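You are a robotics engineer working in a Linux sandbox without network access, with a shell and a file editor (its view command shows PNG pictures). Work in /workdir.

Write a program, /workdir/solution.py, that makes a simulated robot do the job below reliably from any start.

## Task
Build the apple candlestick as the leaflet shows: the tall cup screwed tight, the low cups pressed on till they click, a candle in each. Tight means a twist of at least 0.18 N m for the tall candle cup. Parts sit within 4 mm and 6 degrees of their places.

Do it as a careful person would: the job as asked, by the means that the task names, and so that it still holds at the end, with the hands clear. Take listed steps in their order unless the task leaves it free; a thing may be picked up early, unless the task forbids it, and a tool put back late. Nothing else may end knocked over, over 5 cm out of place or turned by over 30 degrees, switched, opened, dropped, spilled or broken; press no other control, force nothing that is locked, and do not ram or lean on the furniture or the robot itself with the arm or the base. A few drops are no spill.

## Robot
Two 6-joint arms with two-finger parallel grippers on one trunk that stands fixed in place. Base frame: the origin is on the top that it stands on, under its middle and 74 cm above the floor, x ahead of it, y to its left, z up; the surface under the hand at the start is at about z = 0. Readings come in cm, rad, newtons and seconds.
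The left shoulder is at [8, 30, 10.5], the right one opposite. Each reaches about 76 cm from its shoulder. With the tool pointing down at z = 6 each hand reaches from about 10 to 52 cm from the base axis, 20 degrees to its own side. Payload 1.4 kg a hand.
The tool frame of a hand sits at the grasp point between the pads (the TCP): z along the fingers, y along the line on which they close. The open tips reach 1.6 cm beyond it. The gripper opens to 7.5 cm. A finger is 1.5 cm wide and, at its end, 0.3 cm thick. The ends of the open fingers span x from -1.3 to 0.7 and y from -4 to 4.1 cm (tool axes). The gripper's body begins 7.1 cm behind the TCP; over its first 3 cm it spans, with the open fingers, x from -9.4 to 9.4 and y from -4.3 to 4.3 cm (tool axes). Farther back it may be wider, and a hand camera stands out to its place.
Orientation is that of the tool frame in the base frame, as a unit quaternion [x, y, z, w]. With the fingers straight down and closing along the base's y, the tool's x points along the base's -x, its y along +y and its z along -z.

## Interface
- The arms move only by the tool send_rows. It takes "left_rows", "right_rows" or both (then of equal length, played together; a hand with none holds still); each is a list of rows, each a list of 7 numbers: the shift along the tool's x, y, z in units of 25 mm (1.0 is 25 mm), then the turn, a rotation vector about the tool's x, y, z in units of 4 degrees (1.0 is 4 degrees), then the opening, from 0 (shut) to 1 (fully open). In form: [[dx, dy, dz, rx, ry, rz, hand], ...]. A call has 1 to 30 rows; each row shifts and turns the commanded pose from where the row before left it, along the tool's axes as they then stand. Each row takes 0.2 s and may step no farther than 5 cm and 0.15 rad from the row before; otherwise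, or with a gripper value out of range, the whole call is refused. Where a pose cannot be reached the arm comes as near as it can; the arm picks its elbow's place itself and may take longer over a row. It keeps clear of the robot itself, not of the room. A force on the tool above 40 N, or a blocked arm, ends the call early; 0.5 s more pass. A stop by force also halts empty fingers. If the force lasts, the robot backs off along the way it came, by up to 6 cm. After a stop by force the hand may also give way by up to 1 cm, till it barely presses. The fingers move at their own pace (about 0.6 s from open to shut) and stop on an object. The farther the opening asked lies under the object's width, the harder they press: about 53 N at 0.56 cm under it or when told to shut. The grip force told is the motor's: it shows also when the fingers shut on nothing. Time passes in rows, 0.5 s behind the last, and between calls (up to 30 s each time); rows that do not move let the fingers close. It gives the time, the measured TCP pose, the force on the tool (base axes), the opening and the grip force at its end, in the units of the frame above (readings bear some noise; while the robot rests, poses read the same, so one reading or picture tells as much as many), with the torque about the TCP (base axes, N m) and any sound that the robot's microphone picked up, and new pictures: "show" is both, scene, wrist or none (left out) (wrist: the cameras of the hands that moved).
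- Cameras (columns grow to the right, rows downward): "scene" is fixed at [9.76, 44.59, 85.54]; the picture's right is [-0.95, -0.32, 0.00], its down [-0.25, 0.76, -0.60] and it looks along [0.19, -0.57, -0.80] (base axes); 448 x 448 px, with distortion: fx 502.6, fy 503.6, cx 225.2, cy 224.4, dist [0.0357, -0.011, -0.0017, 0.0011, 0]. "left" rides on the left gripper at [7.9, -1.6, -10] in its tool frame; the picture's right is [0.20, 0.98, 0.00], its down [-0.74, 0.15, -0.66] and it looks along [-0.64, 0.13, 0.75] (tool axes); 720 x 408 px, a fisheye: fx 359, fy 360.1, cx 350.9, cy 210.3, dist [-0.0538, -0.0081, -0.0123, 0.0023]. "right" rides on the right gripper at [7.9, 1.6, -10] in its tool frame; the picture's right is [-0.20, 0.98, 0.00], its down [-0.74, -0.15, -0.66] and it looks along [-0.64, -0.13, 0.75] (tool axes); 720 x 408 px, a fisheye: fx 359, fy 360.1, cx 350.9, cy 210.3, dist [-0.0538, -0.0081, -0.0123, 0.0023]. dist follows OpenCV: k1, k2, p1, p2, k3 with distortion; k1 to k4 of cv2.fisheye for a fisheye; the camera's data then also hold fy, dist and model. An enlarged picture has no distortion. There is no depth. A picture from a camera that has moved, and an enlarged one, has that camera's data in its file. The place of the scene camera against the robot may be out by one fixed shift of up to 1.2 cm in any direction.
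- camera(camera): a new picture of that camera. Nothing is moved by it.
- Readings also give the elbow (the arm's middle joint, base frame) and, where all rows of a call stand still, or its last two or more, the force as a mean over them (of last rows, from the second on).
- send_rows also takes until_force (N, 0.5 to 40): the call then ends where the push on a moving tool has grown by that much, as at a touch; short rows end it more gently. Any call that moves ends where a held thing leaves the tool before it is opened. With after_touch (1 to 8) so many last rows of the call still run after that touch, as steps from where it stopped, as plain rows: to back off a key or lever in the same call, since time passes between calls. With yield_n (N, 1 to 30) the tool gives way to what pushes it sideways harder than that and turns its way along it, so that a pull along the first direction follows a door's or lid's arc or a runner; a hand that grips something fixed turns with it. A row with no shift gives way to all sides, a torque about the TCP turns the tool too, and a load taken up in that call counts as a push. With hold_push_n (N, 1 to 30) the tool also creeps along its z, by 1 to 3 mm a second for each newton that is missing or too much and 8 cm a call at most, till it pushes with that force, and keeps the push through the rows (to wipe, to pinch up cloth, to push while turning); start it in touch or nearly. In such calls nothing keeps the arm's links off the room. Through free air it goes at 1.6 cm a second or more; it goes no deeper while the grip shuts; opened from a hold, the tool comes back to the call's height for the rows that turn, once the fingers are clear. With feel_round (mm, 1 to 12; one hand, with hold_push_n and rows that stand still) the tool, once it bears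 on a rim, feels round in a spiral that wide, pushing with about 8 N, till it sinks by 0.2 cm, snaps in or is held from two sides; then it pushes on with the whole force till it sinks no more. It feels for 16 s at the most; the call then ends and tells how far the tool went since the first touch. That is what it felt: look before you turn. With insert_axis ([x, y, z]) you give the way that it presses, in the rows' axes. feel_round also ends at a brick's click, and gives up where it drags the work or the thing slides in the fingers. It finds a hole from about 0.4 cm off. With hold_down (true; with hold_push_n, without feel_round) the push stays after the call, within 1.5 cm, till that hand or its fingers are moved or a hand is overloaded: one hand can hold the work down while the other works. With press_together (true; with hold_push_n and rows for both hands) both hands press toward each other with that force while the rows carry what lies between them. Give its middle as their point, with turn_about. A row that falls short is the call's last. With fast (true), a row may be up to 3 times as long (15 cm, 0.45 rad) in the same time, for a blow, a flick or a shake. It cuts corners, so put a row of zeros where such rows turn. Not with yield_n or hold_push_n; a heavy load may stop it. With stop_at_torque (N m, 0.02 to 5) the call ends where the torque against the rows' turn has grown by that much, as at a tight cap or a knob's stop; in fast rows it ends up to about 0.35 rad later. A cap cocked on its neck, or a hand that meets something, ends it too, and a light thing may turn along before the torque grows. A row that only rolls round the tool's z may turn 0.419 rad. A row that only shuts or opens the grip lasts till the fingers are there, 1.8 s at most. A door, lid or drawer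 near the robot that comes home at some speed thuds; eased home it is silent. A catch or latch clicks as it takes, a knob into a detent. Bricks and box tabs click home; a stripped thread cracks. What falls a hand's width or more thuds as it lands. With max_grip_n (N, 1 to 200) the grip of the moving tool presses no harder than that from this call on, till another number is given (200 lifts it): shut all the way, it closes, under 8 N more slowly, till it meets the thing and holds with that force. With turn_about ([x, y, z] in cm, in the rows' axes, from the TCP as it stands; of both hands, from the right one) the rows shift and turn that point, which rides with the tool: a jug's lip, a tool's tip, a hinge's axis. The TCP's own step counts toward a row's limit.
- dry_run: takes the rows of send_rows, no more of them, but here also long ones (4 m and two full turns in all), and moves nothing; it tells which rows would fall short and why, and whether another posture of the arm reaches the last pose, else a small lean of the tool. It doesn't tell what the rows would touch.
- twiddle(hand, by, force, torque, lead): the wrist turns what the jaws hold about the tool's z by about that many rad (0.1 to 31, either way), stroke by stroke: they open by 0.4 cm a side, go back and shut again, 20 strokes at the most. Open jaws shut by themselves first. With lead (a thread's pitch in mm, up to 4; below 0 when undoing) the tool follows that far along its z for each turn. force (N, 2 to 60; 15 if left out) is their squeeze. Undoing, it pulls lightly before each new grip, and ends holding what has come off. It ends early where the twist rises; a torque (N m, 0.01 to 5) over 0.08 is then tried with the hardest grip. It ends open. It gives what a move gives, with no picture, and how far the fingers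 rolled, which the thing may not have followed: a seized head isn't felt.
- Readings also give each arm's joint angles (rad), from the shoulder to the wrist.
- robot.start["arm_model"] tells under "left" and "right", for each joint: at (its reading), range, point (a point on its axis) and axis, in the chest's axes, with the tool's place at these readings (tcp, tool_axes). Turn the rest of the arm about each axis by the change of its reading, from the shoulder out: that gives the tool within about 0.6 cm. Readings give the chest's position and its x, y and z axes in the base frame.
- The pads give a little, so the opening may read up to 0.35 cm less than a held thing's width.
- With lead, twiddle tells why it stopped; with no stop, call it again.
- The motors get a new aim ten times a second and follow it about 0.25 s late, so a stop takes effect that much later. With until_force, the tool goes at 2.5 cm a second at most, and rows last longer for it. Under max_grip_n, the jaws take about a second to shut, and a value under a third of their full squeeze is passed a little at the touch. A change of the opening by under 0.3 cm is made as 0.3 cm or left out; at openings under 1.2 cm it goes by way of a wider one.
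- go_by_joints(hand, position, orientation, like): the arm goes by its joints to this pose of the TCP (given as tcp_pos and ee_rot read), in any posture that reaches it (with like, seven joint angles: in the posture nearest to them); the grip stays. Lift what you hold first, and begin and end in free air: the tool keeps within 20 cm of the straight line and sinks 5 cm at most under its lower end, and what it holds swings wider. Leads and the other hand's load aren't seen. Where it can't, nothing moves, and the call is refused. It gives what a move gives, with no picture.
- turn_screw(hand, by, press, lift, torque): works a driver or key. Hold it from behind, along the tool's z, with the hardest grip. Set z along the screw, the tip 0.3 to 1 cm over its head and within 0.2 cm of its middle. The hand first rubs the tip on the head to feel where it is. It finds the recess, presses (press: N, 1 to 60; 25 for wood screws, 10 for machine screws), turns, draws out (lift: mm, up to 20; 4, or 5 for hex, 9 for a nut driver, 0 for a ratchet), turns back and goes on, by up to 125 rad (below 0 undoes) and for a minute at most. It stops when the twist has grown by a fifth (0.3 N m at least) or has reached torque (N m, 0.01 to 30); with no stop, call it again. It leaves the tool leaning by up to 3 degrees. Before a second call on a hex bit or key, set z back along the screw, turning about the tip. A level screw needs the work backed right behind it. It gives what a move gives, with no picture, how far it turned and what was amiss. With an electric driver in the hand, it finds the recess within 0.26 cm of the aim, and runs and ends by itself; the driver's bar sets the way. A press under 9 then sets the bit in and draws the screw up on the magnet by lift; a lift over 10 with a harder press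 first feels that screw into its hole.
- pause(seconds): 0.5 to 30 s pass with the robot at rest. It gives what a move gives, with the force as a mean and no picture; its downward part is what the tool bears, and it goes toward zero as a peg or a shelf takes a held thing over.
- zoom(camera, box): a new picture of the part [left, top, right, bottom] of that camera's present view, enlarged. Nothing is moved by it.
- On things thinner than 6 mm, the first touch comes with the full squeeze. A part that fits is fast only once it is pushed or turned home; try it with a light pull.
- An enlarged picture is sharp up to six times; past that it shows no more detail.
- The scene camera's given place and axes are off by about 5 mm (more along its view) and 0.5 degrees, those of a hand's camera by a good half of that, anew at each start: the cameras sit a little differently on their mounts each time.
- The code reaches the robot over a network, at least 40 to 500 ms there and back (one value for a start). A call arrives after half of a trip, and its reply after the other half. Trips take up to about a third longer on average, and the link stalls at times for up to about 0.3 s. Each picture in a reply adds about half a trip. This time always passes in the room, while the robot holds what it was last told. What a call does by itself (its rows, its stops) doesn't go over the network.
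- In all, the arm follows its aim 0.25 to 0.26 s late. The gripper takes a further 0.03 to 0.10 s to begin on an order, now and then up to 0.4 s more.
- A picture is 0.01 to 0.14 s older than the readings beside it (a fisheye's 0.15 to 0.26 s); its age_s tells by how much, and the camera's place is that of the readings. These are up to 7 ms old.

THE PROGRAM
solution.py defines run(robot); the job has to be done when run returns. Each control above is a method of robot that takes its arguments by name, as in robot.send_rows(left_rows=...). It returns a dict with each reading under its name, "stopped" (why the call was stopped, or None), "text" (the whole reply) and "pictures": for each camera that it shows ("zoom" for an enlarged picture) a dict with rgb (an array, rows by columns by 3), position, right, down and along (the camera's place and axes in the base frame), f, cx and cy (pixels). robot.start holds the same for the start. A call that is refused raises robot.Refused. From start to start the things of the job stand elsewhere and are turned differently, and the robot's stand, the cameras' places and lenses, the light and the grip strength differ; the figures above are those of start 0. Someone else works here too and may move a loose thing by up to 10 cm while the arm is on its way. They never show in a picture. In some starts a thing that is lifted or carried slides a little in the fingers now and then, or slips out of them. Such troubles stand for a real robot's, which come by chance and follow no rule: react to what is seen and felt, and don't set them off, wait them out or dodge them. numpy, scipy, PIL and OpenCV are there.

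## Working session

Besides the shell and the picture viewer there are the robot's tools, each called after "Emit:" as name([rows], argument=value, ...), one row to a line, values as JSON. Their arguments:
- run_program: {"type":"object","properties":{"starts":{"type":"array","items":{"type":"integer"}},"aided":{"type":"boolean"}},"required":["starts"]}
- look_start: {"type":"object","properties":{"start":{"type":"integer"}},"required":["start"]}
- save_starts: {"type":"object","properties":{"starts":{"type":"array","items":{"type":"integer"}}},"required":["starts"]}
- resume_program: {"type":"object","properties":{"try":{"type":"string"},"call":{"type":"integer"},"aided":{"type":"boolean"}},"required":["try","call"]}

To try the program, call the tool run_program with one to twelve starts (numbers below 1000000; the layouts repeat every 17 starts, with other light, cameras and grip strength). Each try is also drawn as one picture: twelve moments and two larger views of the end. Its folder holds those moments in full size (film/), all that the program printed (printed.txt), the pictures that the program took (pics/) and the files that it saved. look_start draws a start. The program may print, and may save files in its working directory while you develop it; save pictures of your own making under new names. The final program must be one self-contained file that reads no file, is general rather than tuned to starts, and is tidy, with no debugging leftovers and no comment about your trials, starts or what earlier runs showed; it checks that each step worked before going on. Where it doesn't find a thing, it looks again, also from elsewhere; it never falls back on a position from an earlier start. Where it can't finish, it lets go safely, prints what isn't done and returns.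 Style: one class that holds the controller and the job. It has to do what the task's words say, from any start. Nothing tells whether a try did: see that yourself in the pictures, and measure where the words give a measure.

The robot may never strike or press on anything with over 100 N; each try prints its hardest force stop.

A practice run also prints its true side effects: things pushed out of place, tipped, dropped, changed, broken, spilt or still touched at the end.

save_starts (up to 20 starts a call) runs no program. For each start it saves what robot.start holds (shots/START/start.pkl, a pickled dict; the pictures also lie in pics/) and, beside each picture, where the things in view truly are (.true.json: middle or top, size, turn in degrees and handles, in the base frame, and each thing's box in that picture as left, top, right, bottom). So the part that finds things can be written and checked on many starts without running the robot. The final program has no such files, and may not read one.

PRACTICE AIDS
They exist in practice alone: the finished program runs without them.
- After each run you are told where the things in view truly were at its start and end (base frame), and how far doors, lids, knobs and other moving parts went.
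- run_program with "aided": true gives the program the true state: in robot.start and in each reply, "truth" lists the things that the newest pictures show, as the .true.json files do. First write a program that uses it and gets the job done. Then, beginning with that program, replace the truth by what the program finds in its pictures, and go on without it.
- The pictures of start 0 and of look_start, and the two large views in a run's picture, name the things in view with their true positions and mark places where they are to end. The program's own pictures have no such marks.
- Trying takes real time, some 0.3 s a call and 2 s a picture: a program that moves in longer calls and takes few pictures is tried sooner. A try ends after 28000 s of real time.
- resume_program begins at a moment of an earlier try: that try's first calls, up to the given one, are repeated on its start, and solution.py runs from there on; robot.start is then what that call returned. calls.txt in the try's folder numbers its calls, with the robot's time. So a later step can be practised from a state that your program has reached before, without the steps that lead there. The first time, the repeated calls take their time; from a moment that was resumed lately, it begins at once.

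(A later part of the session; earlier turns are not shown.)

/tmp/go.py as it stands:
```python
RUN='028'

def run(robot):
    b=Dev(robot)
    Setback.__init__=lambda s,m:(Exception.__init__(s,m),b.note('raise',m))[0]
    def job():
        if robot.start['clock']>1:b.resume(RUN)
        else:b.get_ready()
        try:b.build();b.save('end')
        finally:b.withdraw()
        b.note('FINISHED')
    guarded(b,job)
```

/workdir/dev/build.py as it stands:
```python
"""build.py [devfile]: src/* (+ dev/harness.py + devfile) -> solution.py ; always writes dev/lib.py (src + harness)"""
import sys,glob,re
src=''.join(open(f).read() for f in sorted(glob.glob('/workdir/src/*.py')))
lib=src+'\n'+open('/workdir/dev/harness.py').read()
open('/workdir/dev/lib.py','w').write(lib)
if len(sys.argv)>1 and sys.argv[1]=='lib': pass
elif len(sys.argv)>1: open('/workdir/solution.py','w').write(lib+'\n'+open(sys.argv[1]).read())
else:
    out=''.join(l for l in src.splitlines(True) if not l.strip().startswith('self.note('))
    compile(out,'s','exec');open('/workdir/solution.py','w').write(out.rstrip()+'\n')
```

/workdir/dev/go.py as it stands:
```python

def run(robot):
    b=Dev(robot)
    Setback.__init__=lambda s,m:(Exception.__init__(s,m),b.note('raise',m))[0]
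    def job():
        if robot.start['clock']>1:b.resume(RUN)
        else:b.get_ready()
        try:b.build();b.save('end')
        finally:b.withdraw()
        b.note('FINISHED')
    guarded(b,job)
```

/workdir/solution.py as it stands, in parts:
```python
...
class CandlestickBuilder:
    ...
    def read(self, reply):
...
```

```bash
cd /workdir && cat src/75*
```

```text
    # ------------------------------------------------------------ joining parts

    def tool_over(self, joint, height, offset=np.zeros(3), turn=0.0):
        """The tool's pose when the held part is that high over its seat, and shifted and turned by so much."""
        return joint.base.pose @ pose(at=height * Z + offset) @ joint.seat @ pose(spin(Z, turn)) @ inv(joint.arm.grip)

    def misfit(self, joint):
        """The held part's pose as seen from its seat."""
        return inv(joint.base.pose @ joint.seat) @ joint.part.pose

    def height(self, joint):
        return self.misfit(joint)[2, 3]

    def underlay(self, part, base):
        """What a part is measured against: its base, with the short bar where the tall cup hides the post."""
        return combined([base] + self.of_kind("short bar")) if part.kind == "tall cup" else base

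    def compare(self, joint, spread, views=None):
        """Measures the held part against its base, and updates both the grip and the base's pose."""
        arm, part = joint.arm, joint.part
        views = [self.close_view(arm, part.pose[:3, 3], 5.5)] + (views or [self.close_view(self.other(arm), joint.mouth, 7)])
        spreads = spread * np.array([[1, 1, 1, 0.25, 0.25, 0.25], [1, 1, 1, 0.02, 0.02, 0.15]])
        held, below = self.track(views, [part, self.underlay(part, joint.base)], spreads,
                                 slack=[0.03] + [0.3] * (len(views) - 1))
        if below.score < 0.2 and not part.base and joint.base.kind != "holder":
            self.lose(self.foot)
        if min(held.score, below.score) < 0.2:
            raise Setback(f"the {part.kind} and its place can't be made out")
        if "bar" not in part.kind:
            joint.seat = joint.seat @ pose(spin(Z, heading((inv(below.pose) @ joint.base.pose)[:3, 0])))
        self.relocate(joint.base, below.pose)
        part.pose, arm.grip = held.pose, inv(arm.tool) @ held.pose
        self.note("seen", self.misfit(joint)[:3, 3] - joint.entry * Z, rotvec(self.misfit(joint)) / DEG)

    def present(self, arm, place, hold):
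        """Brings the held part over its base, and the other hand to watch. Gives the joint that is to be made."""
        part, base = arm.held, place.base
        turn = heading((inv(place.pose) @ hold.tool @ arm.grip)[:3, 0])
        turn -= wrap(turn, np.pi) * ("bar" in part.kind)
        joint = Record(arm=arm, part=part, base=base, hold=hold, seat=place.seat @ pose(spin(Z, turn)),
                       entry=place.entry, mouth=place.pose[:3, 3] + place.entry * Z)
        if not part.base:
            self.travel(arm, inverse(arm.side, self.tool_over(joint, place.rise)))
            arm.sag = (self.height(joint) - place.rise) * Z
        joint.swept = moved(part.shape.solids, place.pose)
        for turn in np.linspace(0, -hold.stroke, 1 + 6 * place.threaded):
            joint.swept += self.arm_solids(arm, inverse(arm.side, self.tool_over(joint, 0, turn=turn)), hold.opening)
        views = self.views_of(self.other(arm), joint.mouth + np.outer([0.1, 1.2], Z), 7, 2, 15 * DEG, [base, part],
                              joint.swept, across=self.camera_pose(arm)[:3, 3] - joint.mouth)
        self.compare(joint, 0.5, views)
        part.base = base
        return joint

    def line_up(self, joint):
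        for _ in range(3):
            self.settle(joint.arm, self.tool_over(joint, joint.entry + 0.4), 0.12, joint.arm.grip[:3, 3])
            self.compare(joint, 0.1)
            if norm(self.misfit(joint)[:2, 3]) < 0.14:
                break
        for depth in (0.2, 0.5):
            if self.height(joint) > joint.entry - 0.1:
                self.glide(joint.arm, self.tool_over(joint, joint.entry - depth), pace=0.1)
                self.note("touch", self.misfit(joint)[:3, 3] - joint.entry * Z, joint.arm.force)

    def bear_down(self, joint, force, stir=0.0, wag=0.0):
        """Pushes the part towards its seat, stirring it in small circles and wagging it about its axis."""
        phase = np.linspace(0, 4 * np.pi, 17 if stir else 3)[1:]
        swell = np.minimum(1.5 * np.sin(phase / 4), 1)
        offsets = stir * swell[:, None] * (spin(Z, phase) @ X)
        tools = self.tool_over(joint, self.height(joint), offsets, wag * swell * np.sin(1.5 * phase))
        self.push(joint.arm, tools, joint.part.pose[:3, 3], force)
        self.note("bear", force, stir, self.misfit(joint)[:3, 3] - joint.entry * Z, rotvec(self.misfit(joint)) / DEG, joint.arm.force)

    def slide_home(self, joint):
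        """Works a part that slides freely down onto its seat. Tells whether it got there."""
        efforts = [(2, 0), (3, 0.12), (4, 0.22), (6, 0.15), (5, 0.3)]
        stalls = 0
        while self.height(joint) > 0.25 and stalls < len(efforts):
            before = self.height(joint)
            if stalls == 0 and before < joint.entry - 1.6:
                self.glide(joint.arm, self.tool_over(joint, max(before - 3, 0)), pace=0.2)
                self.note("slid", self.misfit(joint)[:3, 3], joint.arm.force)
            else:
                self.bear_down(joint, *efforts[stalls], wag=stalls * DEG * ("bar" in joint.part.kind))
            stalls = 0 if before - self.height(joint) > 0.2 else stalls + 1
        self.bear_down(joint, 0)
        return self.height(joint) < 0.4

    def catch(self, joint, depth):
        """Stirs a cup under a light push till it has sunk that far onto its pin. Tells whether it did."""
        for effort in (2, 0), (2.5, 0.12), (3, 0.22), (3, 0.3):
            self.bear_down(joint, *effort)
            if self.height(joint) < joint.entry - depth - 0.1:
                break
        self.compare(joint, 0.15)
        caught = self.height(joint) < joint.entry - depth and norm(self.misfit(joint)[:2, 3]) < 0.4
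        if caught:
            self.park(self.other(joint.arm))
        return caught

    def press_home(self, joint):
        """Presses a cup onto its peg, harder and harder. Tells whether it clicked."""
        for force in range(5, 36, 3) if self.catch(joint, 0.35) else []:
            self.bear_down(joint, force)
            if self.clicked() or norm(self.misfit(joint)[:2, 3]) > 0.7:
                break
        self.bear_down(joint, 0)
        return self.clicked()

    def clicked(self):
        return "snap" in self.heard or "click" in self.heard

    def twist(self, joint):
        """The torque with which the held part resists being turned clockwise."""
        arm = joint.arm
        read_at = forward(arm.side, arm.motors)[:3, 3]
        loads = np.r_[arm.force / 100, arm.torque] @ jacobian(arm.side, arm.motors, read_at)
        return np.linalg.solve(jacobian(arm.side, arm.q, joint.part.pose[:3, 3]).T, loads)[5]

    def swing(self, joint, angle, force, twist=0.0):
        """Takes the hand round the joint's axis to that clockwise angle, while it pushes down and twists."""
        turns = np.linspace(joint.angle, angle, int(abs(angle - joint.angle) / (4 * DEG)) + 2)[1:]
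        self.push(joint.arm, self.tool_over(joint, joint.level, turn=-turns), joint.part.pose[:3, 3], force, twist, rest=3)
        joint.angle = angle

    def go_back_for_stroke(self, joint):
        """Opens the hand, swings it back and takes the cup again by sight, well within the fingers."""
        arm, part = joint.arm, joint.part
        self.swing(joint, joint.angle, 0)
        arm.held = None
        self.set_opening(arm, joint.hold.width + 1.4)
        self.take_command(arm)
        self.swing(joint, 0, 0)
        part.pose = shifted(joint.base.pose @ joint.seat, joint.level * Z)
        view = self.close_view(arm, middle_of(part), part.shape.radius + 2)
        seen, = self.track([view], [part], [[0.2, 0.2, 0.1, 0.01, 0.01, 0.01]], slack=0.01, coarsest=0.12)
        if seen.score < 0.25:
            raise Setback("the tall cup isn't between the fingers")
        self.relocate(joint.base, shifted(joint.base.pose, (middle_of(seen) - middle_of(part)) * [1, 1, 0]))
        tool = inv(arm.grip)
        ahead = unit(tool[:3, 2] * [1, 1, 0])
        arm.grip = inv(shifted(tool, np.clip(-0.1 - tool[:3, 3] @ ahead, 0, 0.4) * ahead))
        self.note("grip", inv(arm.grip)[:3, 3] @ ahead)
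        self.swing(joint, 0, 0)
        self.set_opening(arm, 0)
        arm.held = part
        self.check_hold(arm)

    def screw_home(self, joint):
        """Turns the cup down its thread, stroke by stroke. Tells whether it got tight.

        Near the seat the hand pushes so firmly that the foot withstands more than the twist that is asked for.
        The cup is tight when the other hand sees the candlestick turn along all the same.
        """
        if not self.catch(joint, 0.4):
            return False
        joint.angle, joint.level = 0.0, self.height(joint)
        watcher, whole, was_down = self.other(joint.arm), combined(self.built()), joint.level < 0.15
        if not self.views_of(watcher, middle_of(whole)[None], 15, 1, 30 * DEG, self.parts,
                             joint.swept + moved(joint.swept, pose(at=-5 * Z))):
            raise Setback("the candlestick can't be watched")
        self.note("yaws", self.yaws())
        headings, twists = [], []
        self.note(""); total = 0
        while joint.level > -0.15:
            if joint.angle > joint.hold.stroke - DEG:
                self.go_back_for_stroke(joint)
            near = joint.level < 0.13 or bool(headings) or joint.angle > 0 and self.twist(joint) > TIGHT
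            step = min((6 if near else 20) * DEG, joint.hold.stroke - joint.angle)
            joint.level -= PITCH * step / (2 * np.pi)
            self.note(""); total += step
            self.swing(joint, joint.angle + step, 10 if near else 4, TIGHT * near)
            if near:
                view = self.close_view(watcher, middle_of(whole), 15)
                whole, = self.track([view], [whole], [[0.3, 0.3, 0.2, 0.01, 0.01, 0.08]], slack=0.01, coarsest=0.25, guesses=0)
                headings.append(heading((inv(joint.base.pose) @ whole.pose)[:3, 0]))
                twists.append(self.twist(joint))
            self.note("turn", round(total / DEG), round(joint.angle / DEG), self.twist(joint), joint.level, self.misfit(joint)[:3, 3], joint.arm.force, *[h / DEG for h in headings[-1:]], self.yaws() if near else "")
            if near and max(headings[-8:]) - headings[-1] > (2.5 if max(twists[-3:]) > 1.2 * TIGHT else 7) * DEG:
                break
        self.swing(joint, joint.angle, 0)
        if joint.level <= -0.15 and not was_down:
            raise Setback("the tall cup didn't get tight")
        return True

    def join(self, arm, place, hold):
        """Fits the held part to its base and lets go of it, unless it didn't even get onto it."""
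        joint, part = self.present(arm, place, hold), arm.held
        bring_home = {"tall cup": self.screw_home, "low cup": self.press_home}.get(part.kind, self.slide_home)
        self.heard, part.felt_home = "", False
        with suppress(Setback):
            for attempt in range(3):
                if attempt or self.height(joint) > joint.entry - 0.35:
                    self.line_up(joint)
                part.felt_home = bring_home(joint)
                if part.felt_home:
                    break
        with suppress(Setback):
            self.lead(arm, [arm.motors], np.zeros(6))
        self.check_hold(arm)
        astray = norm(self.misfit(joint)[:2, 3]) > 0.6 and not (part.felt_home or place.threaded)
        if arm.held and (astray or self.height(joint) > joint.entry - 0.35):
            part.base = None
            self.glide(arm, self.tool_over(joint, place.rise))
            raise Setback(f"the {part.kind} didn't get onto its place")
        self.let_go(arm, hold)
        if part.felt_home:
            part.pose = self.seated(part)

    def confirm(self, part):
        """Looks where the part is on its way to its seat, and tells whether it is right down."""
        seat, middle = inv(part.base.pose) @ self.seated(part), middle_of(part)
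        near, missing = self.nearest_arm(middle - self.foot.pose[:3, 3]), self.foot
        for arm in (near, self.other(near)):
            self.park(self.other(arm))
            views = self.views_of(arm, middle[None], 8 if part.felt_home else 14, 2, 15 * DEG, [part, self.foot])
            for height in np.arange(0, part.place.entry + part.place.drop, 1.2):
                part.pose = part.base.pose @ shifted(seat, height * Z)
                seen, below = self.track(views, [part, self.underlay(part, part.base)],
                                         [[0.4, 0.4, 0.6, 0.06, 0.06, 0.1], [0.3, 0.3, 0.3, 0.02, 0.02, 0.1]])
                misfit = inv(below.pose @ seat) @ seen.pose
                self.note("confirm", part.kind, seen.score, below.score, misfit[:3, 3], rotvec(misfit) / DEG)
                centred = norm(misfit[:2, 3]) < 0.6
                if seen.score > (0.28 if centred else 0.45):
                    down = centred and misfit[2, 3] < 0.35 and angle_between(misfit[:3, 2], Z) < 6 * DEG
                    part.pose = part.base.pose @ seat @ pose(spin(Z, heading(misfit[:3, 0]))) if down else seen.pose
                    return down
                missing = part if below.score > 0.2 else missing
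            part.pose = part.base.pose @ seat
        self.lose(missing)
```

```bash
cd /workdir && cat src/80* && cat dev/harness.py dev/mk.sh
```

```text
    # ------------------------------------------------------------ the job

    def of_kind(self, *kinds):
        return [part for part in self.parts if part.kind in kinds]

    def free_seats(self, kind):
        """The places in the candlestick that a part of that kind can take next."""
        stack = [part for part in self.borne_by(self.foot) if part.done]
        if kind in STACK:
            quarters = self.foot.pose @ pose(spin(Z, np.array([0, np.pi / 2])), STACK[kind] * Z)
            along = self.of_kind("long bar")[0].pose[:3, 1] if kind == "short bar" else self.board.pose[:3, 0]
            seat, entry = max(quarters, key=lambda frame: abs(frame[:3, 0] @ along)), self.foot.shape.height - STACK[kind]
            drops = (0.1, 1.2, 2.4) if "bead" in kind else (0,)
            return [make_place(seat, self.foot, entry, 1.5 * drop, beside=stack, threaded=kind == "tall cup", drop=drop)
                    for drop in drops]
        if kind == "low cup":
            seats = [make_place(bar.pose @ pose(at=peg), bar, 0.9, steep=2.0)
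                     for bar in self.of_kind("long bar", "short bar") for peg in bar.shape.pegs]
        else:
            seats = [make_place(cup.pose @ pose(at=(cup.shape.height - SOCKET_DEPTH) * Z), cup, SOCKET_DEPTH)
                     for cup in self.of_kind("tall cup", "low cup") if cup.done]
        seats = [seat for seat in seats
                 if not any(part.done and norm((part.pose - seat.pose)[:3, 3]) < 3 for part in self.borne_by(seat.base))]
        return sorted(seats, key=lambda seat: -seat.pose[0, 3] - 0.2 * seat.pose[2, 3])[:1]

    def survey(self, move):
        """Wide views of the whole table from both hands."""
        views = []
        for arm in self.arms:
            self.set_opening(arm, 0)
            for q in SURVEY:
                with suppress(Setback):
                    move(arm, self.mirrored(arm, q), rest=3)
                    views.append(self.wide_view(arm))
            with suppress(Setback):
                move(arm, self.mirrored(arm, PARK))
        return views

    def look_for(self, kind):
        """Looks for a missing part: where it is likeliest to be, then over the whole table, then spot by spot."""
        missing = [part for part in self.of_kind(kind) if part.pose is None]
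        traces = [part.last_pose for part in missing] + [part.pose for part in self.of_kind("candle")] + [pose(at=30 * X)]
        likeliest = next(frame for frame in traces if frame is not None)[:2, 3]
        spots = sorted(product((10, 28, 46), range(-40, 41, 20)), key=lambda spot: norm(spot - likeliest))
        for spot in [likeliest, None, *spots]:
            if spot is None:
                self.park_both()
                views = self.survey(self.travel)
            else:
                arm = self.nearest_arm(spot)
                self.park(self.other(arm))
                views = self.views_of(arm, np.array([[*spot, 2.5]]), 14, 5, 55 * DEG, self.parts)
            if len(views) > 1:
                self.find_missing(views)
            if any(part.pose is not None for part in missing):
                return
        raise Impasse(f"a {kind} can't be found")

    def get_ready(self):
        """Calibrates the arms, and finds the leaflet and the parts."""
        for arm in self.arms:
            raised = pose(leaning(0, 20 * DEG), [*arm.tool[:2, 3], 20])
            with suppress(Setback):
                self.follow(arm, [inverse(arm.side, raised), self.mirrored(arm, PARK)])
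        views = self.survey(self.follow)
        if not self.calibrate(views):
            views += self.survey(self.follow)
            if not self.calibrate(views):
                raise Impasse("the cameras show too little to calibrate the arms")
        self.furniture += self.leaflet_solid()
        self.find_missing(views)
        views.clear()
        for arm in self.arms:
            self.list_lookouts(arm)
        for part in (self.board, self.foot, *self.of_kind("candle")):
            if part.pose is None:
                self.look_for(part.kind)
        self.parts += [make_part("holder", pose(at=[*candle.pose[:2, 3], self.level + BOARD_TOP]))
                       for candle in self.of_kind("candle") if candle.pose[2, 2] > 0.9]

    def fetch(self, kind):
        """Picks up the handiest part of that kind, or else a neighbour that is in its way."""
        seats, loose = self.free_seats(kind), [part for part in self.of_kind(kind) if not part.done]
        known = [part for part in loose if part.pose is not None]
        for part in known:
            offset = middle_of(part) - seats[0].pose[:3, 3]
            if norm(offset[:2]) < 1.2 and offset[2] > 0:
                part.place, part.base, part.felt_home = seats[0], seats[0].base, False
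                return
        moves = list(filter(None, [self.plan_move(part, seats) for part in known]))
        if not moves and len(known) < len(loose):
            self.look_for(kind)
            return
        move = min(moves, key=lambda each: each.cost, default=None)
        if not move or "bead" in kind or "cup" in kind:
            part = move.part if move else known[self.setbacks % len(known)]
            self.inspect(part)
            move = self.plan_cramped_move(part, seats) or self.make_room(part)
            if not move:
                self.shove(part)
                return
        self.note("plan", move.part.kind, move.arm.name, "cost", move.cost, "from", middle_of(move.part), "lean", angle_between(move.hold.tool[:3, 2], -move.part.pose[:3, 2]) / DEG, "to", move.place.pose[:3, 3], move.lift, move.hold.width)
        move.part.place, move.part.tries = move.place, 0
        self.grasp(move.arm, move.part, move.hold)
        self.glide(move.arm, shifted(move.arm.tool, move.lift * Z))
        if move.lift < 3:
            self.glide(move.arm, shifted(move.arm.tool, move.hold.way * [1, 1, 0.1]))

    def deliver(self, arm):
        """Takes the held part to its planned place, or to a spare one if its grip doesn't suit that."""
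        part, place = arm.held, arm.held.place
        self.park(self.other(arm))
        self.check_grip(arm)
        part.tries += 1
        hold = None
        if part.tries <= 3 and (not place.base or place.base.pose is not None):
            place.pose = place.base.pose @ place.seat if place.base else place.pose
            _, hold = self.hold_at(arm, place)
        if not hold:
            options = [(*self.hold_at(arm, spare), spare) for spare in self.spare_places(part)]
            _, hold, place = min(options, default=[None] * 3, key=lambda option:
                                 option[0] + option[2].dislike + self.random.uniform(0, 0.5 * self.setbacks))
        if not hold:
            raise Setback(f"there is no place for the {part.kind}")
        part.place = place
        (self.join if place.base else self.set_down)(arm, place, hold)

    def finish(self, part):
        """Checks a part that has been left on its base, and takes hold of it again if it isn't home."""
        place = part.place
        for arm in self.arms:
            if arm.held:
                self.let_go(arm)
        if place.threaded or not part.felt_home:
            self.review()
        if part.base.kind == "holder":
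            part.base = None
        elif self.confirm(part) and (part.felt_home or "cup" not in part.kind):
            part.done = True
        else:
            place.pose = part.base.pose @ place.seat
            here = make_place(part.pose, part.base, steep=place.steep, beside=place.bases, threaded=place.threaded)
            rated = [(*self.holds(arm, part, here, grasps_for(part.kind)), arm) for arm in self.arms]
            costs, ways, arm = min(rated, key=lambda each: each[0].min() + self.random.uniform(0, 0.5 * self.setbacks))
            if not ways:
                raise Setback(f"the {part.kind} can't be grasped again")
            self.note("regrip", part.kind)
            self.grasp(arm, part, ways[costs.argmin()])
            self.join(arm, place, ways[costs.argmin()])

    def add(self, kind):
        """Adds a part of that kind to the candlestick, going on from where things are after each setback."""
        self.note("next"); self.save(kind)
        self.setbacks, count = 0, len(self.built())
        for _ in range(40):
            try:
                while lost := self.lost_parts():
                    self.look_for(lost[0].kind)
                if put_on := [part for part in self.parts if part.base and not part.done]:
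                    self.finish(put_on[0])
                elif carrying := [arm for arm in self.arms if arm.held]:
                    self.deliver(carrying[0])
                else:
                    self.fetch(kind)
                if len(self.built()) > count:
                    return
            except (Setback, self.robot.Refused, np.linalg.LinAlgError) as setback:
                self.note("SETBACK", setback)
                self.setbacks += 1
        raise Impasse(f"the {kind} wouldn't go on")

    def add_all(self, *kinds):
        for kind in kinds:
            while not all(part.done for part in self.of_kind(kind)):
                self.add(kind)

    def review(self):
        """Looks at the whole candlestick from both sides. A candle that seems amiss has to be confirmed anew."""
        views = []
        for arm in sorted(self.arms, key=lambda each: -each.tool[0, 3]):
            self.park(self.other(arm))
            views += self.views_of(arm, apply(self.foot.pose, [13 * Z]), 17, 2, 25 * DEG, self.parts)
        if not views:
            raise Setback("the candlestick can't be looked at")
        self.align(views, np.array([0, -10, -20]) * DEG)
        for candle in self.of_kind("candle"):
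            if candle.done:
                seen, cup = self.track(views, [candle, candle.base], [[0.3] * 3 + [0.04] * 3] * 2)
                misfit = (seen.pose - candle.pose - cup.pose + candle.base.pose)[:3, 3]
                candle.done = seen.score > 0.28 and norm(misfit) < 0.4
                self.note("review", seen.score, misfit)

    def build(self):
        self.add_all(*STACK, "low cup", "candle")
        with suppress(Setback):
            self.review()
        self.add_all("candle")

    def withdraw(self):
        """Puts down what is held and takes both hands clear."""
        for arm, _ in product(self.arms, range(3)):
            with suppress(Setback, self.robot.Refused):
                if arm.held and not arm.held.base:
                    arm.held.tries = np.inf
                    self.deliver(arm)
        for arm in sorted(self.arms, key=lambda each: each.tool[0, 3]):
            with suppress(Setback, self.robot.Refused):
                if arm.held and (arm.held.base or middle_of(arm.held)[2] < 8):
                    self.let_go(arm)
            for posture in (PARK, REST):
                with suppress(Setback, self.robot.Refused):
                    self.travel(arm, self.mirrored(arm, posture))

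    def run(self):
        try:
            self.get_ready()
            self.build()
        except (Impasse, Setback, self.robot.Refused) as trouble:
            print(f"Stopped: {trouble}.")
        finally:
            self.withdraw()
        missing = [part.kind for part in self.of_kind(*KIT[2:]) if not part.done]
        print("Not done: " + ", ".join(missing) + "." if missing else "The candlestick is built.")


def run(robot):
    CandlestickBuilder(robot).run()
import pickle,time,traceback,os,sys
np.set_printoptions(precision=2,suppress=True,linewidth=200)
def _f(x):
    if isinstance(x,(float,np.floating)):return f'{x:.2f}'
    if isinstance(x,(tuple,list)):return '('+' '.join(_f(y) for y in x)+')'
    return str(x)
class Proxy:
    def __init__(s,robot,owner,n=0): s.r=robot;s.o=owner;s.n=n;s.Refused=robot.Refused;s.start=robot.start;s.clock=0;s.truth=robot.start.get('truth')
    def __getattr__(s,name):
        f=getattr(s.r,name)
        def g(**k):
            s.n+=1
            try:r=f(**k)
            except s.Refused as e:s.o.note('  REFUSED',name,e);raise
            s.clock=r.get('clock',s.clock);s.truth=r.get('truth',s.truth)
            for t in r['text'].split('\n'):
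                if not t.startswith(('left_','right_','chest','clock','taken','stops so far')) and 'joints allow' not in t and 'times; it has' not in t: s.o.note('  TEXT',t)
            return r
        return g
class Dev(CandlestickBuilder):
    out=None;nview=0
    def __init__(s,robot):
        s.t0=time.time();s.out=open('log.txt','w',buffering=1);s.vf=open('views.pkl','wb')
        if not {'left','right'}<=set(robot.start.get('pictures',{})): robot.start['pictures']=pickle.load(open('/workdir/shots/0/start.pkl','rb'))['pictures']
        super().__init__(Proxy(robot,s))
    def note(s,*a):
        if s.out is None: print(*map(_f,a))
        else: print(f'[{s.robot.n} {s.robot.clock:.0f}s {time.time()-s.t0:.0f}r]',*map(_f,a),file=s.out)
    def make_view(s,*a):
        v=super().make_view(*a)
        if s.out is not None:
            v.n=s.robot.n
            d={k:x for k,x in vars(v).items() if k not in('arm','robot','maps','rgb','valid')};d['hand']=v.arm.name
            d['jpg']=cv2.imencode('.jpg',v.rgb[:,:,::-1],[cv2.IMWRITE_JPEG_QUALITY,96,cv2.IMWRITE_JPEG_SAMPLING_FACTOR,cv2.IMWRITE_JPEG_SAMPLING_FACTOR_444])[1];d['vpng']=cv2.imencode('.png',v.valid)[1]
            d['parts']=[(p.kind,p.pose.copy()) for p in s.parts if p.pose is not None]
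            pickle.dump(d,s.vf);s.vf.flush()
        return v
    def draw(s,views,parts,screens=()):
        if s.out is None:return
        for v in views:
            im=v.rgb[:,:,::-1].copy()
            for p in parts:
                oth=[x for q in parts if q is not p for x in moved(q.shape.solids,q.pose)]
                P,_,rim,_=visible_outline(v,p,oth+list(screens))
                for x in project(v,P)[0]:cv2.circle(im,tuple(int(t) for t in x*8),12,(255,0,255) if p is parts[0] else (255,255,0),-1,cv2.LINE_AA,3)
            cv2.imwrite(f'v{v.n}.jpg',upright(v,im))
    def save(s,tag=''):
        s.clock=s.robot.clock;d={k:x for k,x in vars(s).items() if k not in('robot','out','vf','t0')}
        L=[vars(a).pop('lookouts') for a in s.arms];pickle.dump(d,open(f's{s.robot.n}.pkl','wb'))
        for a,l in zip(s.arms,L):a.lookouts=l
        s.note('SAVED',tag)
    def load(s,run,n):
        vars(s).update(pickle.load(open(f'/workdir/runs/{run}/s{n}.pkl','rb')));s.robot.n=n
        for p in s.parts:
            p.shape=SHAPES[p.kind]
            for k,x in vars(make_part(p.kind,None)).items():vars(p).setdefault(k,x)
            if p.done and not p.place:
                z={'low cup':1.6,'candle':p.base.shape.height-2}.get(p.kind) or STACK[p.kind];at=z*Z
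                if p.kind=='low cup':at=min(SHAPES[p.base.kind].pegs,key=lambda g:norm(apply(p.base.pose,[g])-p.pose[:3,3]))
                p.place=make_place(p.base.pose@pose(at=at),p.base,1)
        for a in s.arms:s.list_lookouts(a);vars(a).setdefault('failed_tools',[])
        if s.out:s.read(s.robot.start)
    def resume(s,run):
        import glob;best=[]
        for f in glob.glob(f'/workdir/runs/{run}_start*/s[0-9]*.pkl'):
            d=pickle.load(open(f,'rb'))
            best.append((sum(norm(forward(a.side,a.motors)[:3,3]-s.robot.start[a.name+'_tcp_pos']) for a in d['arms'])+abs(d.get('clock',s.robot.start['clock'])-s.robot.start['clock'])*1e-3,f))
        e,f=min(best);s.load(f.split('/')[-2],int(f.split('/')[-1][1:-4]));s.note('resumed',f,e)
    def drift(s,a):
        at=forward(a.side,a.motors)[:3,3];c=a.motors-np.r_[a.force/100,a.torque]@jacobian(a.side,a.motors,at)/STIFFNESS
        return (c-a.command)/DEG,(forward(a.side,c)-forward(a.side,a.command))[:3,3]
    def yaws(s):
        T={t['name']:t for t in s.robot.truth or []}
        return [T[n]['yaw'] if n in T else None for n in('tall candle cup','candlestick foot','short candle arm')]
    def true(s,*names):
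        s.note('TRUE',*[(t['name'],t['centre'],t['yaw'],t['tilt']) for t in s.robot.truth or [] if any(n in t['name'] for n in names)])
def upright(v,a,size=720):
    up=v.pose[:3,:3].T@Z;ang=np.degrees(np.arctan2(up[0],-up[1]))
    M=cv2.getRotationMatrix2D((a.shape[1]/2,a.shape[0]/2),ang,size/max(a.shape[:2]));M[:,2]+=[size/2-a.shape[1]/2,size/2-a.shape[0]/2]
    a=cv2.warpAffine(a,M,(size,size));cv2.putText(a,f'{v.n}{v.arm.name[0]}',(10,50),0,1.6,(255,0,255),4);return a
def offline(start=0):
    b=Dev.__new__(Dev);r=Record(start=pickle.load(open(f'/workdir/shots/{start}/start.pkl','rb')),Refused=KeyError)
    CandlestickBuilder.__init__(b,r);return b
def load_views(b,d,sel=None):
    o={};f=open(d+'/views.pkl','rb')
    while True:
        try:x=pickle.load(f)
        except (EOFError,pickle.UnpicklingError):return o
        if sel is not None and x['n'] not in sel:continue
        v=Record(**x);v.arm=b.arms[x['hand']=='right'];v.rgb=cv2.imdecode(v.jpg,1)[:,:,::-1].copy();v.valid=cv2.imdecode(v.vpng,0);v.maps={};v.robot=b.robot_bodies(v.postures);o[v.n]=v
def guarded(b,f):
    try:f()
    except Exception:
        b.note(traceback.format_exc());print(traceback.format_exc()[-600:])
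    b.out.close();b.vf.close()
#!/bin/bash
# mk.sh RUN : dev build that resumes from states of RUN when resumed
cd /workdir; (echo "RUN='$1'"; cat dev/go.py) > /tmp/go.py; python3 dev/build.py /tmp/go.py; python3 dev/build.py lib; python3 -m pyflakes solution.py 2>/dev/null | head
```

```bash
cd /workdir && cp -r src src_029 && python3 dev/build.py && awk 'length>120{print FILENAME":"NR": "length": "$0}' solution.py | cut -c1-170; wc solution.py; cat > dev/lint.py <<'EOF'
import ast,sys,re,collections
src=open('/workdir/solution.py').read();t=ast.parse(src)
names=collections.Counter(re.findall(r'[A-Za-z_]\w*',src))
for n in ast.walk(t):
    if isinstance(n,(ast.FunctionDef,ast.ClassDef)) and names[n.name]<2: print('unused def',n.name)
for n in t.body:
    if isinstance(n,ast.Assign):
        for x in ast.walk(n.targets[0]):
            if isinstance(x,ast.Name) and names[x.id]<2: print('unused const',x.id)
    if isinstance(n,(ast.Import,ast.ImportFrom)):
        for a in n.names:
            if names[a.asname or a.name]<2: print('unused import',a.name)
for f in ast.walk(t):
    if isinstance(f,ast.FunctionDef):
        st={x.id for x in ast.walk(f) if isinstance(x,ast.Name) and isinstance(x.ctx,ast.Store)}|{a.arg for a in f.args.args}
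        ld={x.id for x in ast.walk(f) if isinstance(x,ast.Name) and isinstance(x.ctx,ast.Load)}
        u=st-ld-{'_','self'}
        if u:print('unused in',f.name,u)
attrs_st={x.attr for x in ast.walk(t) if isinstance(x,ast.Attribute) and isinstance(x.ctx,ast.Store)}
for c in ast.walk(t):
    if isinstance(c,ast.Call) and getattr(c.func,'id','')=='Record': attrs_st|={k.arg for k in c.keywords if k.arg}
ld={x.attr for x in ast.walk(t) if isinstance(x,ast.Attribute) and isinstance(x.ctx,ast.Load)}
print('attrs never read',attrs_st-ld)
print('no docstring',[f.name for f in ast.walk(t) if isinstance(f,ast.FunctionDef) and not ast.get_docstring(f) and f.end_lineno-f.lineno>5])
EOF
python3 dev/lint.py; cat dev/ed.py dev/go.py dev/l.sh
```

```text
solution.py:324: 121:         return ramp(abs(blue / green - 0.87), 0.14, 0.08) * ramp(abs(green / red - 0.95), 0.11, 0.07) * ramp(red, 55, 80)
solution.py:448: 122: KIT = ["board", "foot", "red bead", "long bar", "yellow bead", "short bar", "tall cup"] + ["low cup"] * 4 + ["candle"] * 5
solution.py:555: 123:         strength, offset = (np.vstack([getattr(each, name) for each in found.values()]) for name in ("strength", "offset"))
solution.py:622: 123:         inside, outside = ([[x, y, BOARD_TOP] for x, y in product((-32 - gap, -10, 10, 32 + gap), (-13 - gap, 0, 13 + gap))
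solution.py:653: 122:                 score = score * (1 - sum(votes(shape.colour, point) for point in apply(frame, absent)) / len(absent)) ** 2
solution.py:672: 123:     return [make_part(kind, pose(turn, middle_of(guess) - turn @ SHAPES[kind].middle)) for kind in kinds for turn in turns]
solution.py:792: 122:             self.read(self.robot.go_by_joints(hand=arm.name, position=tool[:3, 3].tolist(), like=list(arm.joint_readings),
solution.py:1145: 121:         return self.furniture + lost + self.arm_solids(other, other.q, other.width) + self.solids_of([arm.held, *ignore])
solution.py:1299: 122:             alike = sum(abs(unit(directions * [1, 1, 0.3]) @ unit(side * [1, 1, 0.3])) ** 2 for side in sides[1 - count:])
solution.py:1358: 121:         found = self.best_fit([copy_of(whole, whole.pose @ pose(spin(Z, turn))) for turn in turns], views, whole.members)
solution.py:1378: 123:         close = self.furniture[:1] + moved(part.shape.solids, place.pose) + self.solids_of(only=[self.board, *place.bases])
solution.py:1393: 121:             gap, own = (self.clearance(arm, q, solids, width, far=2.0).reshape(len(q), -1) for solids in (things, close))
solution.py:1404: 125:             total += 4 * (norm((tools - tool)[:, :3, 3], axis=1) < 3) * ramp(norm(rotvec(inv(tool) @ tools), axis=1), 0.8, 0)
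solution.py:1484: 121:         loose = [each for each in self.of_kind(*KIT[2:]) if each is not part and each.pose is not None and not each.done]
solution.py:1539: 126:         turns = {"bead": [0.02] * 3, "bar": [0.01, 0.01, 0.1], "cup": [0.05] * 3, "candle": [0.02] * 3}[part.kind.split()[-1]]
solution.py:1542: 123:             seen, = self.track([view], [part], [[spread, spread, 0.3 * spread] + turns], slack=0.01, coarsest=0.4 * spread)
solution.py:1630: 125:         views = [self.close_view(arm, part.pose[:3, 3], 5.5)] + (views or [self.close_view(self.other(arm), joint.mouth, 7)])
solution.py:1728: 123:         self.push(joint.arm, self.tool_over(joint, joint.level, turn=-turns), joint.part.pose[:3, 3], force, twist, rest=3)
solution.py:1776: 127:                 whole, = self.track([view], [whole], [[0.3, 0.3, 0.2, 0.01, 0.01, 0.08]], slack=0.01, coarsest=0.25, guesses=0)
solution.py:1841: 122:             seat, entry = max(quarters, key=lambda frame: abs(frame[:3, 0] @ along)), self.foot.shape.height - STACK[kind]
solution.py:1852: 121:                  if not any(part.done and norm((part.pose - seat.pose)[:3, 3]) < 3 for part in self.borne_by(seat.base))]
solution.py:1871: 122:         traces = [part.last_pose for part in missing] + [part.pose for part in self.of_kind("candle")] + [pose(at=30 * X)]
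  2051  12891 109795 solution.py
unused def turn_onto
unused def __init__
attrs never read {'views'}
no docstring ['make_shape', 'bar_shape', 'foot_shape', 'colours_at', '__init__', 'read', 'travel', 'line_up', 'run', 'sweep']
import glob,re
def path(f):return glob.glob(f'/workdir/src/{f}*.py')[0] if len(f)==2 else f
def sub(f,*pairs):
    f=path(f);s=open(f).read()
    for a,b in zip(pairs[::2],pairs[1::2]):
        assert a in s,a
        s=s.replace(a,b)
    open(f,'w').write(s)
def put(text):
    """replace the function/method of the same name (first def in text) wherever it is"""
    text=text.strip('\n')+'\n';ind,name=re.match(r'( *)def (\w+)',text).groups()
    for f in glob.glob('/workdir/src/*.py'):
        s=open(f).read();m=re.search(rf'^{ind}def {name}\(.*\n(?:\n*{ind} .*\n)*',s,re.M)
        if m:return open(f,'w').write(s[:m.start()]+text+s[m.end():])
    raise KeyError(name)
if __name__=='__main__':
    import sys
    for name in sys.argv[1:]:
        for f in glob.glob('/workdir/src/*.py'):
            m=re.search(rf'^( *)def {name}\(.*\n(?:\n*\1 .*\n)*',open(f).read(),re.M)
            if m:print(m.group(0))

def run(robot):
    b=Dev(robot)
    Setback.__init__=lambda s,m:(Exception.__init__(s,m),b.note('raise',m))[0]
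    def job():
        if robot.start['clock']>1:b.resume(RUN)
        else:b.get_ready()
        try:b.build();b.save('end')
        finally:b.withdraw()
        b.note('FINISHED')
    guarded(b,job)
#!/bin/bash
# l.sh run pattern [antipattern]
grep -E "${2:-.}" /workdir/runs/$1/log.txt | grep -vE "${3:-^ZZ}" | sed -E 's/^\[([0-9]+) [^]]*\]/\1/; s/ +/ /g; s/\[ /[/g; s/([^0-9])0\.([0-9])/\1.\2/g' | cut -c1-${W:-220}
```

```bash
cd /workdir && diff -r src src_029 && echo same && ls dev/lint.py && ls runs | tail -3
```

```text
same
dev/lint.py
028_start48
028_start49
029_start48
```

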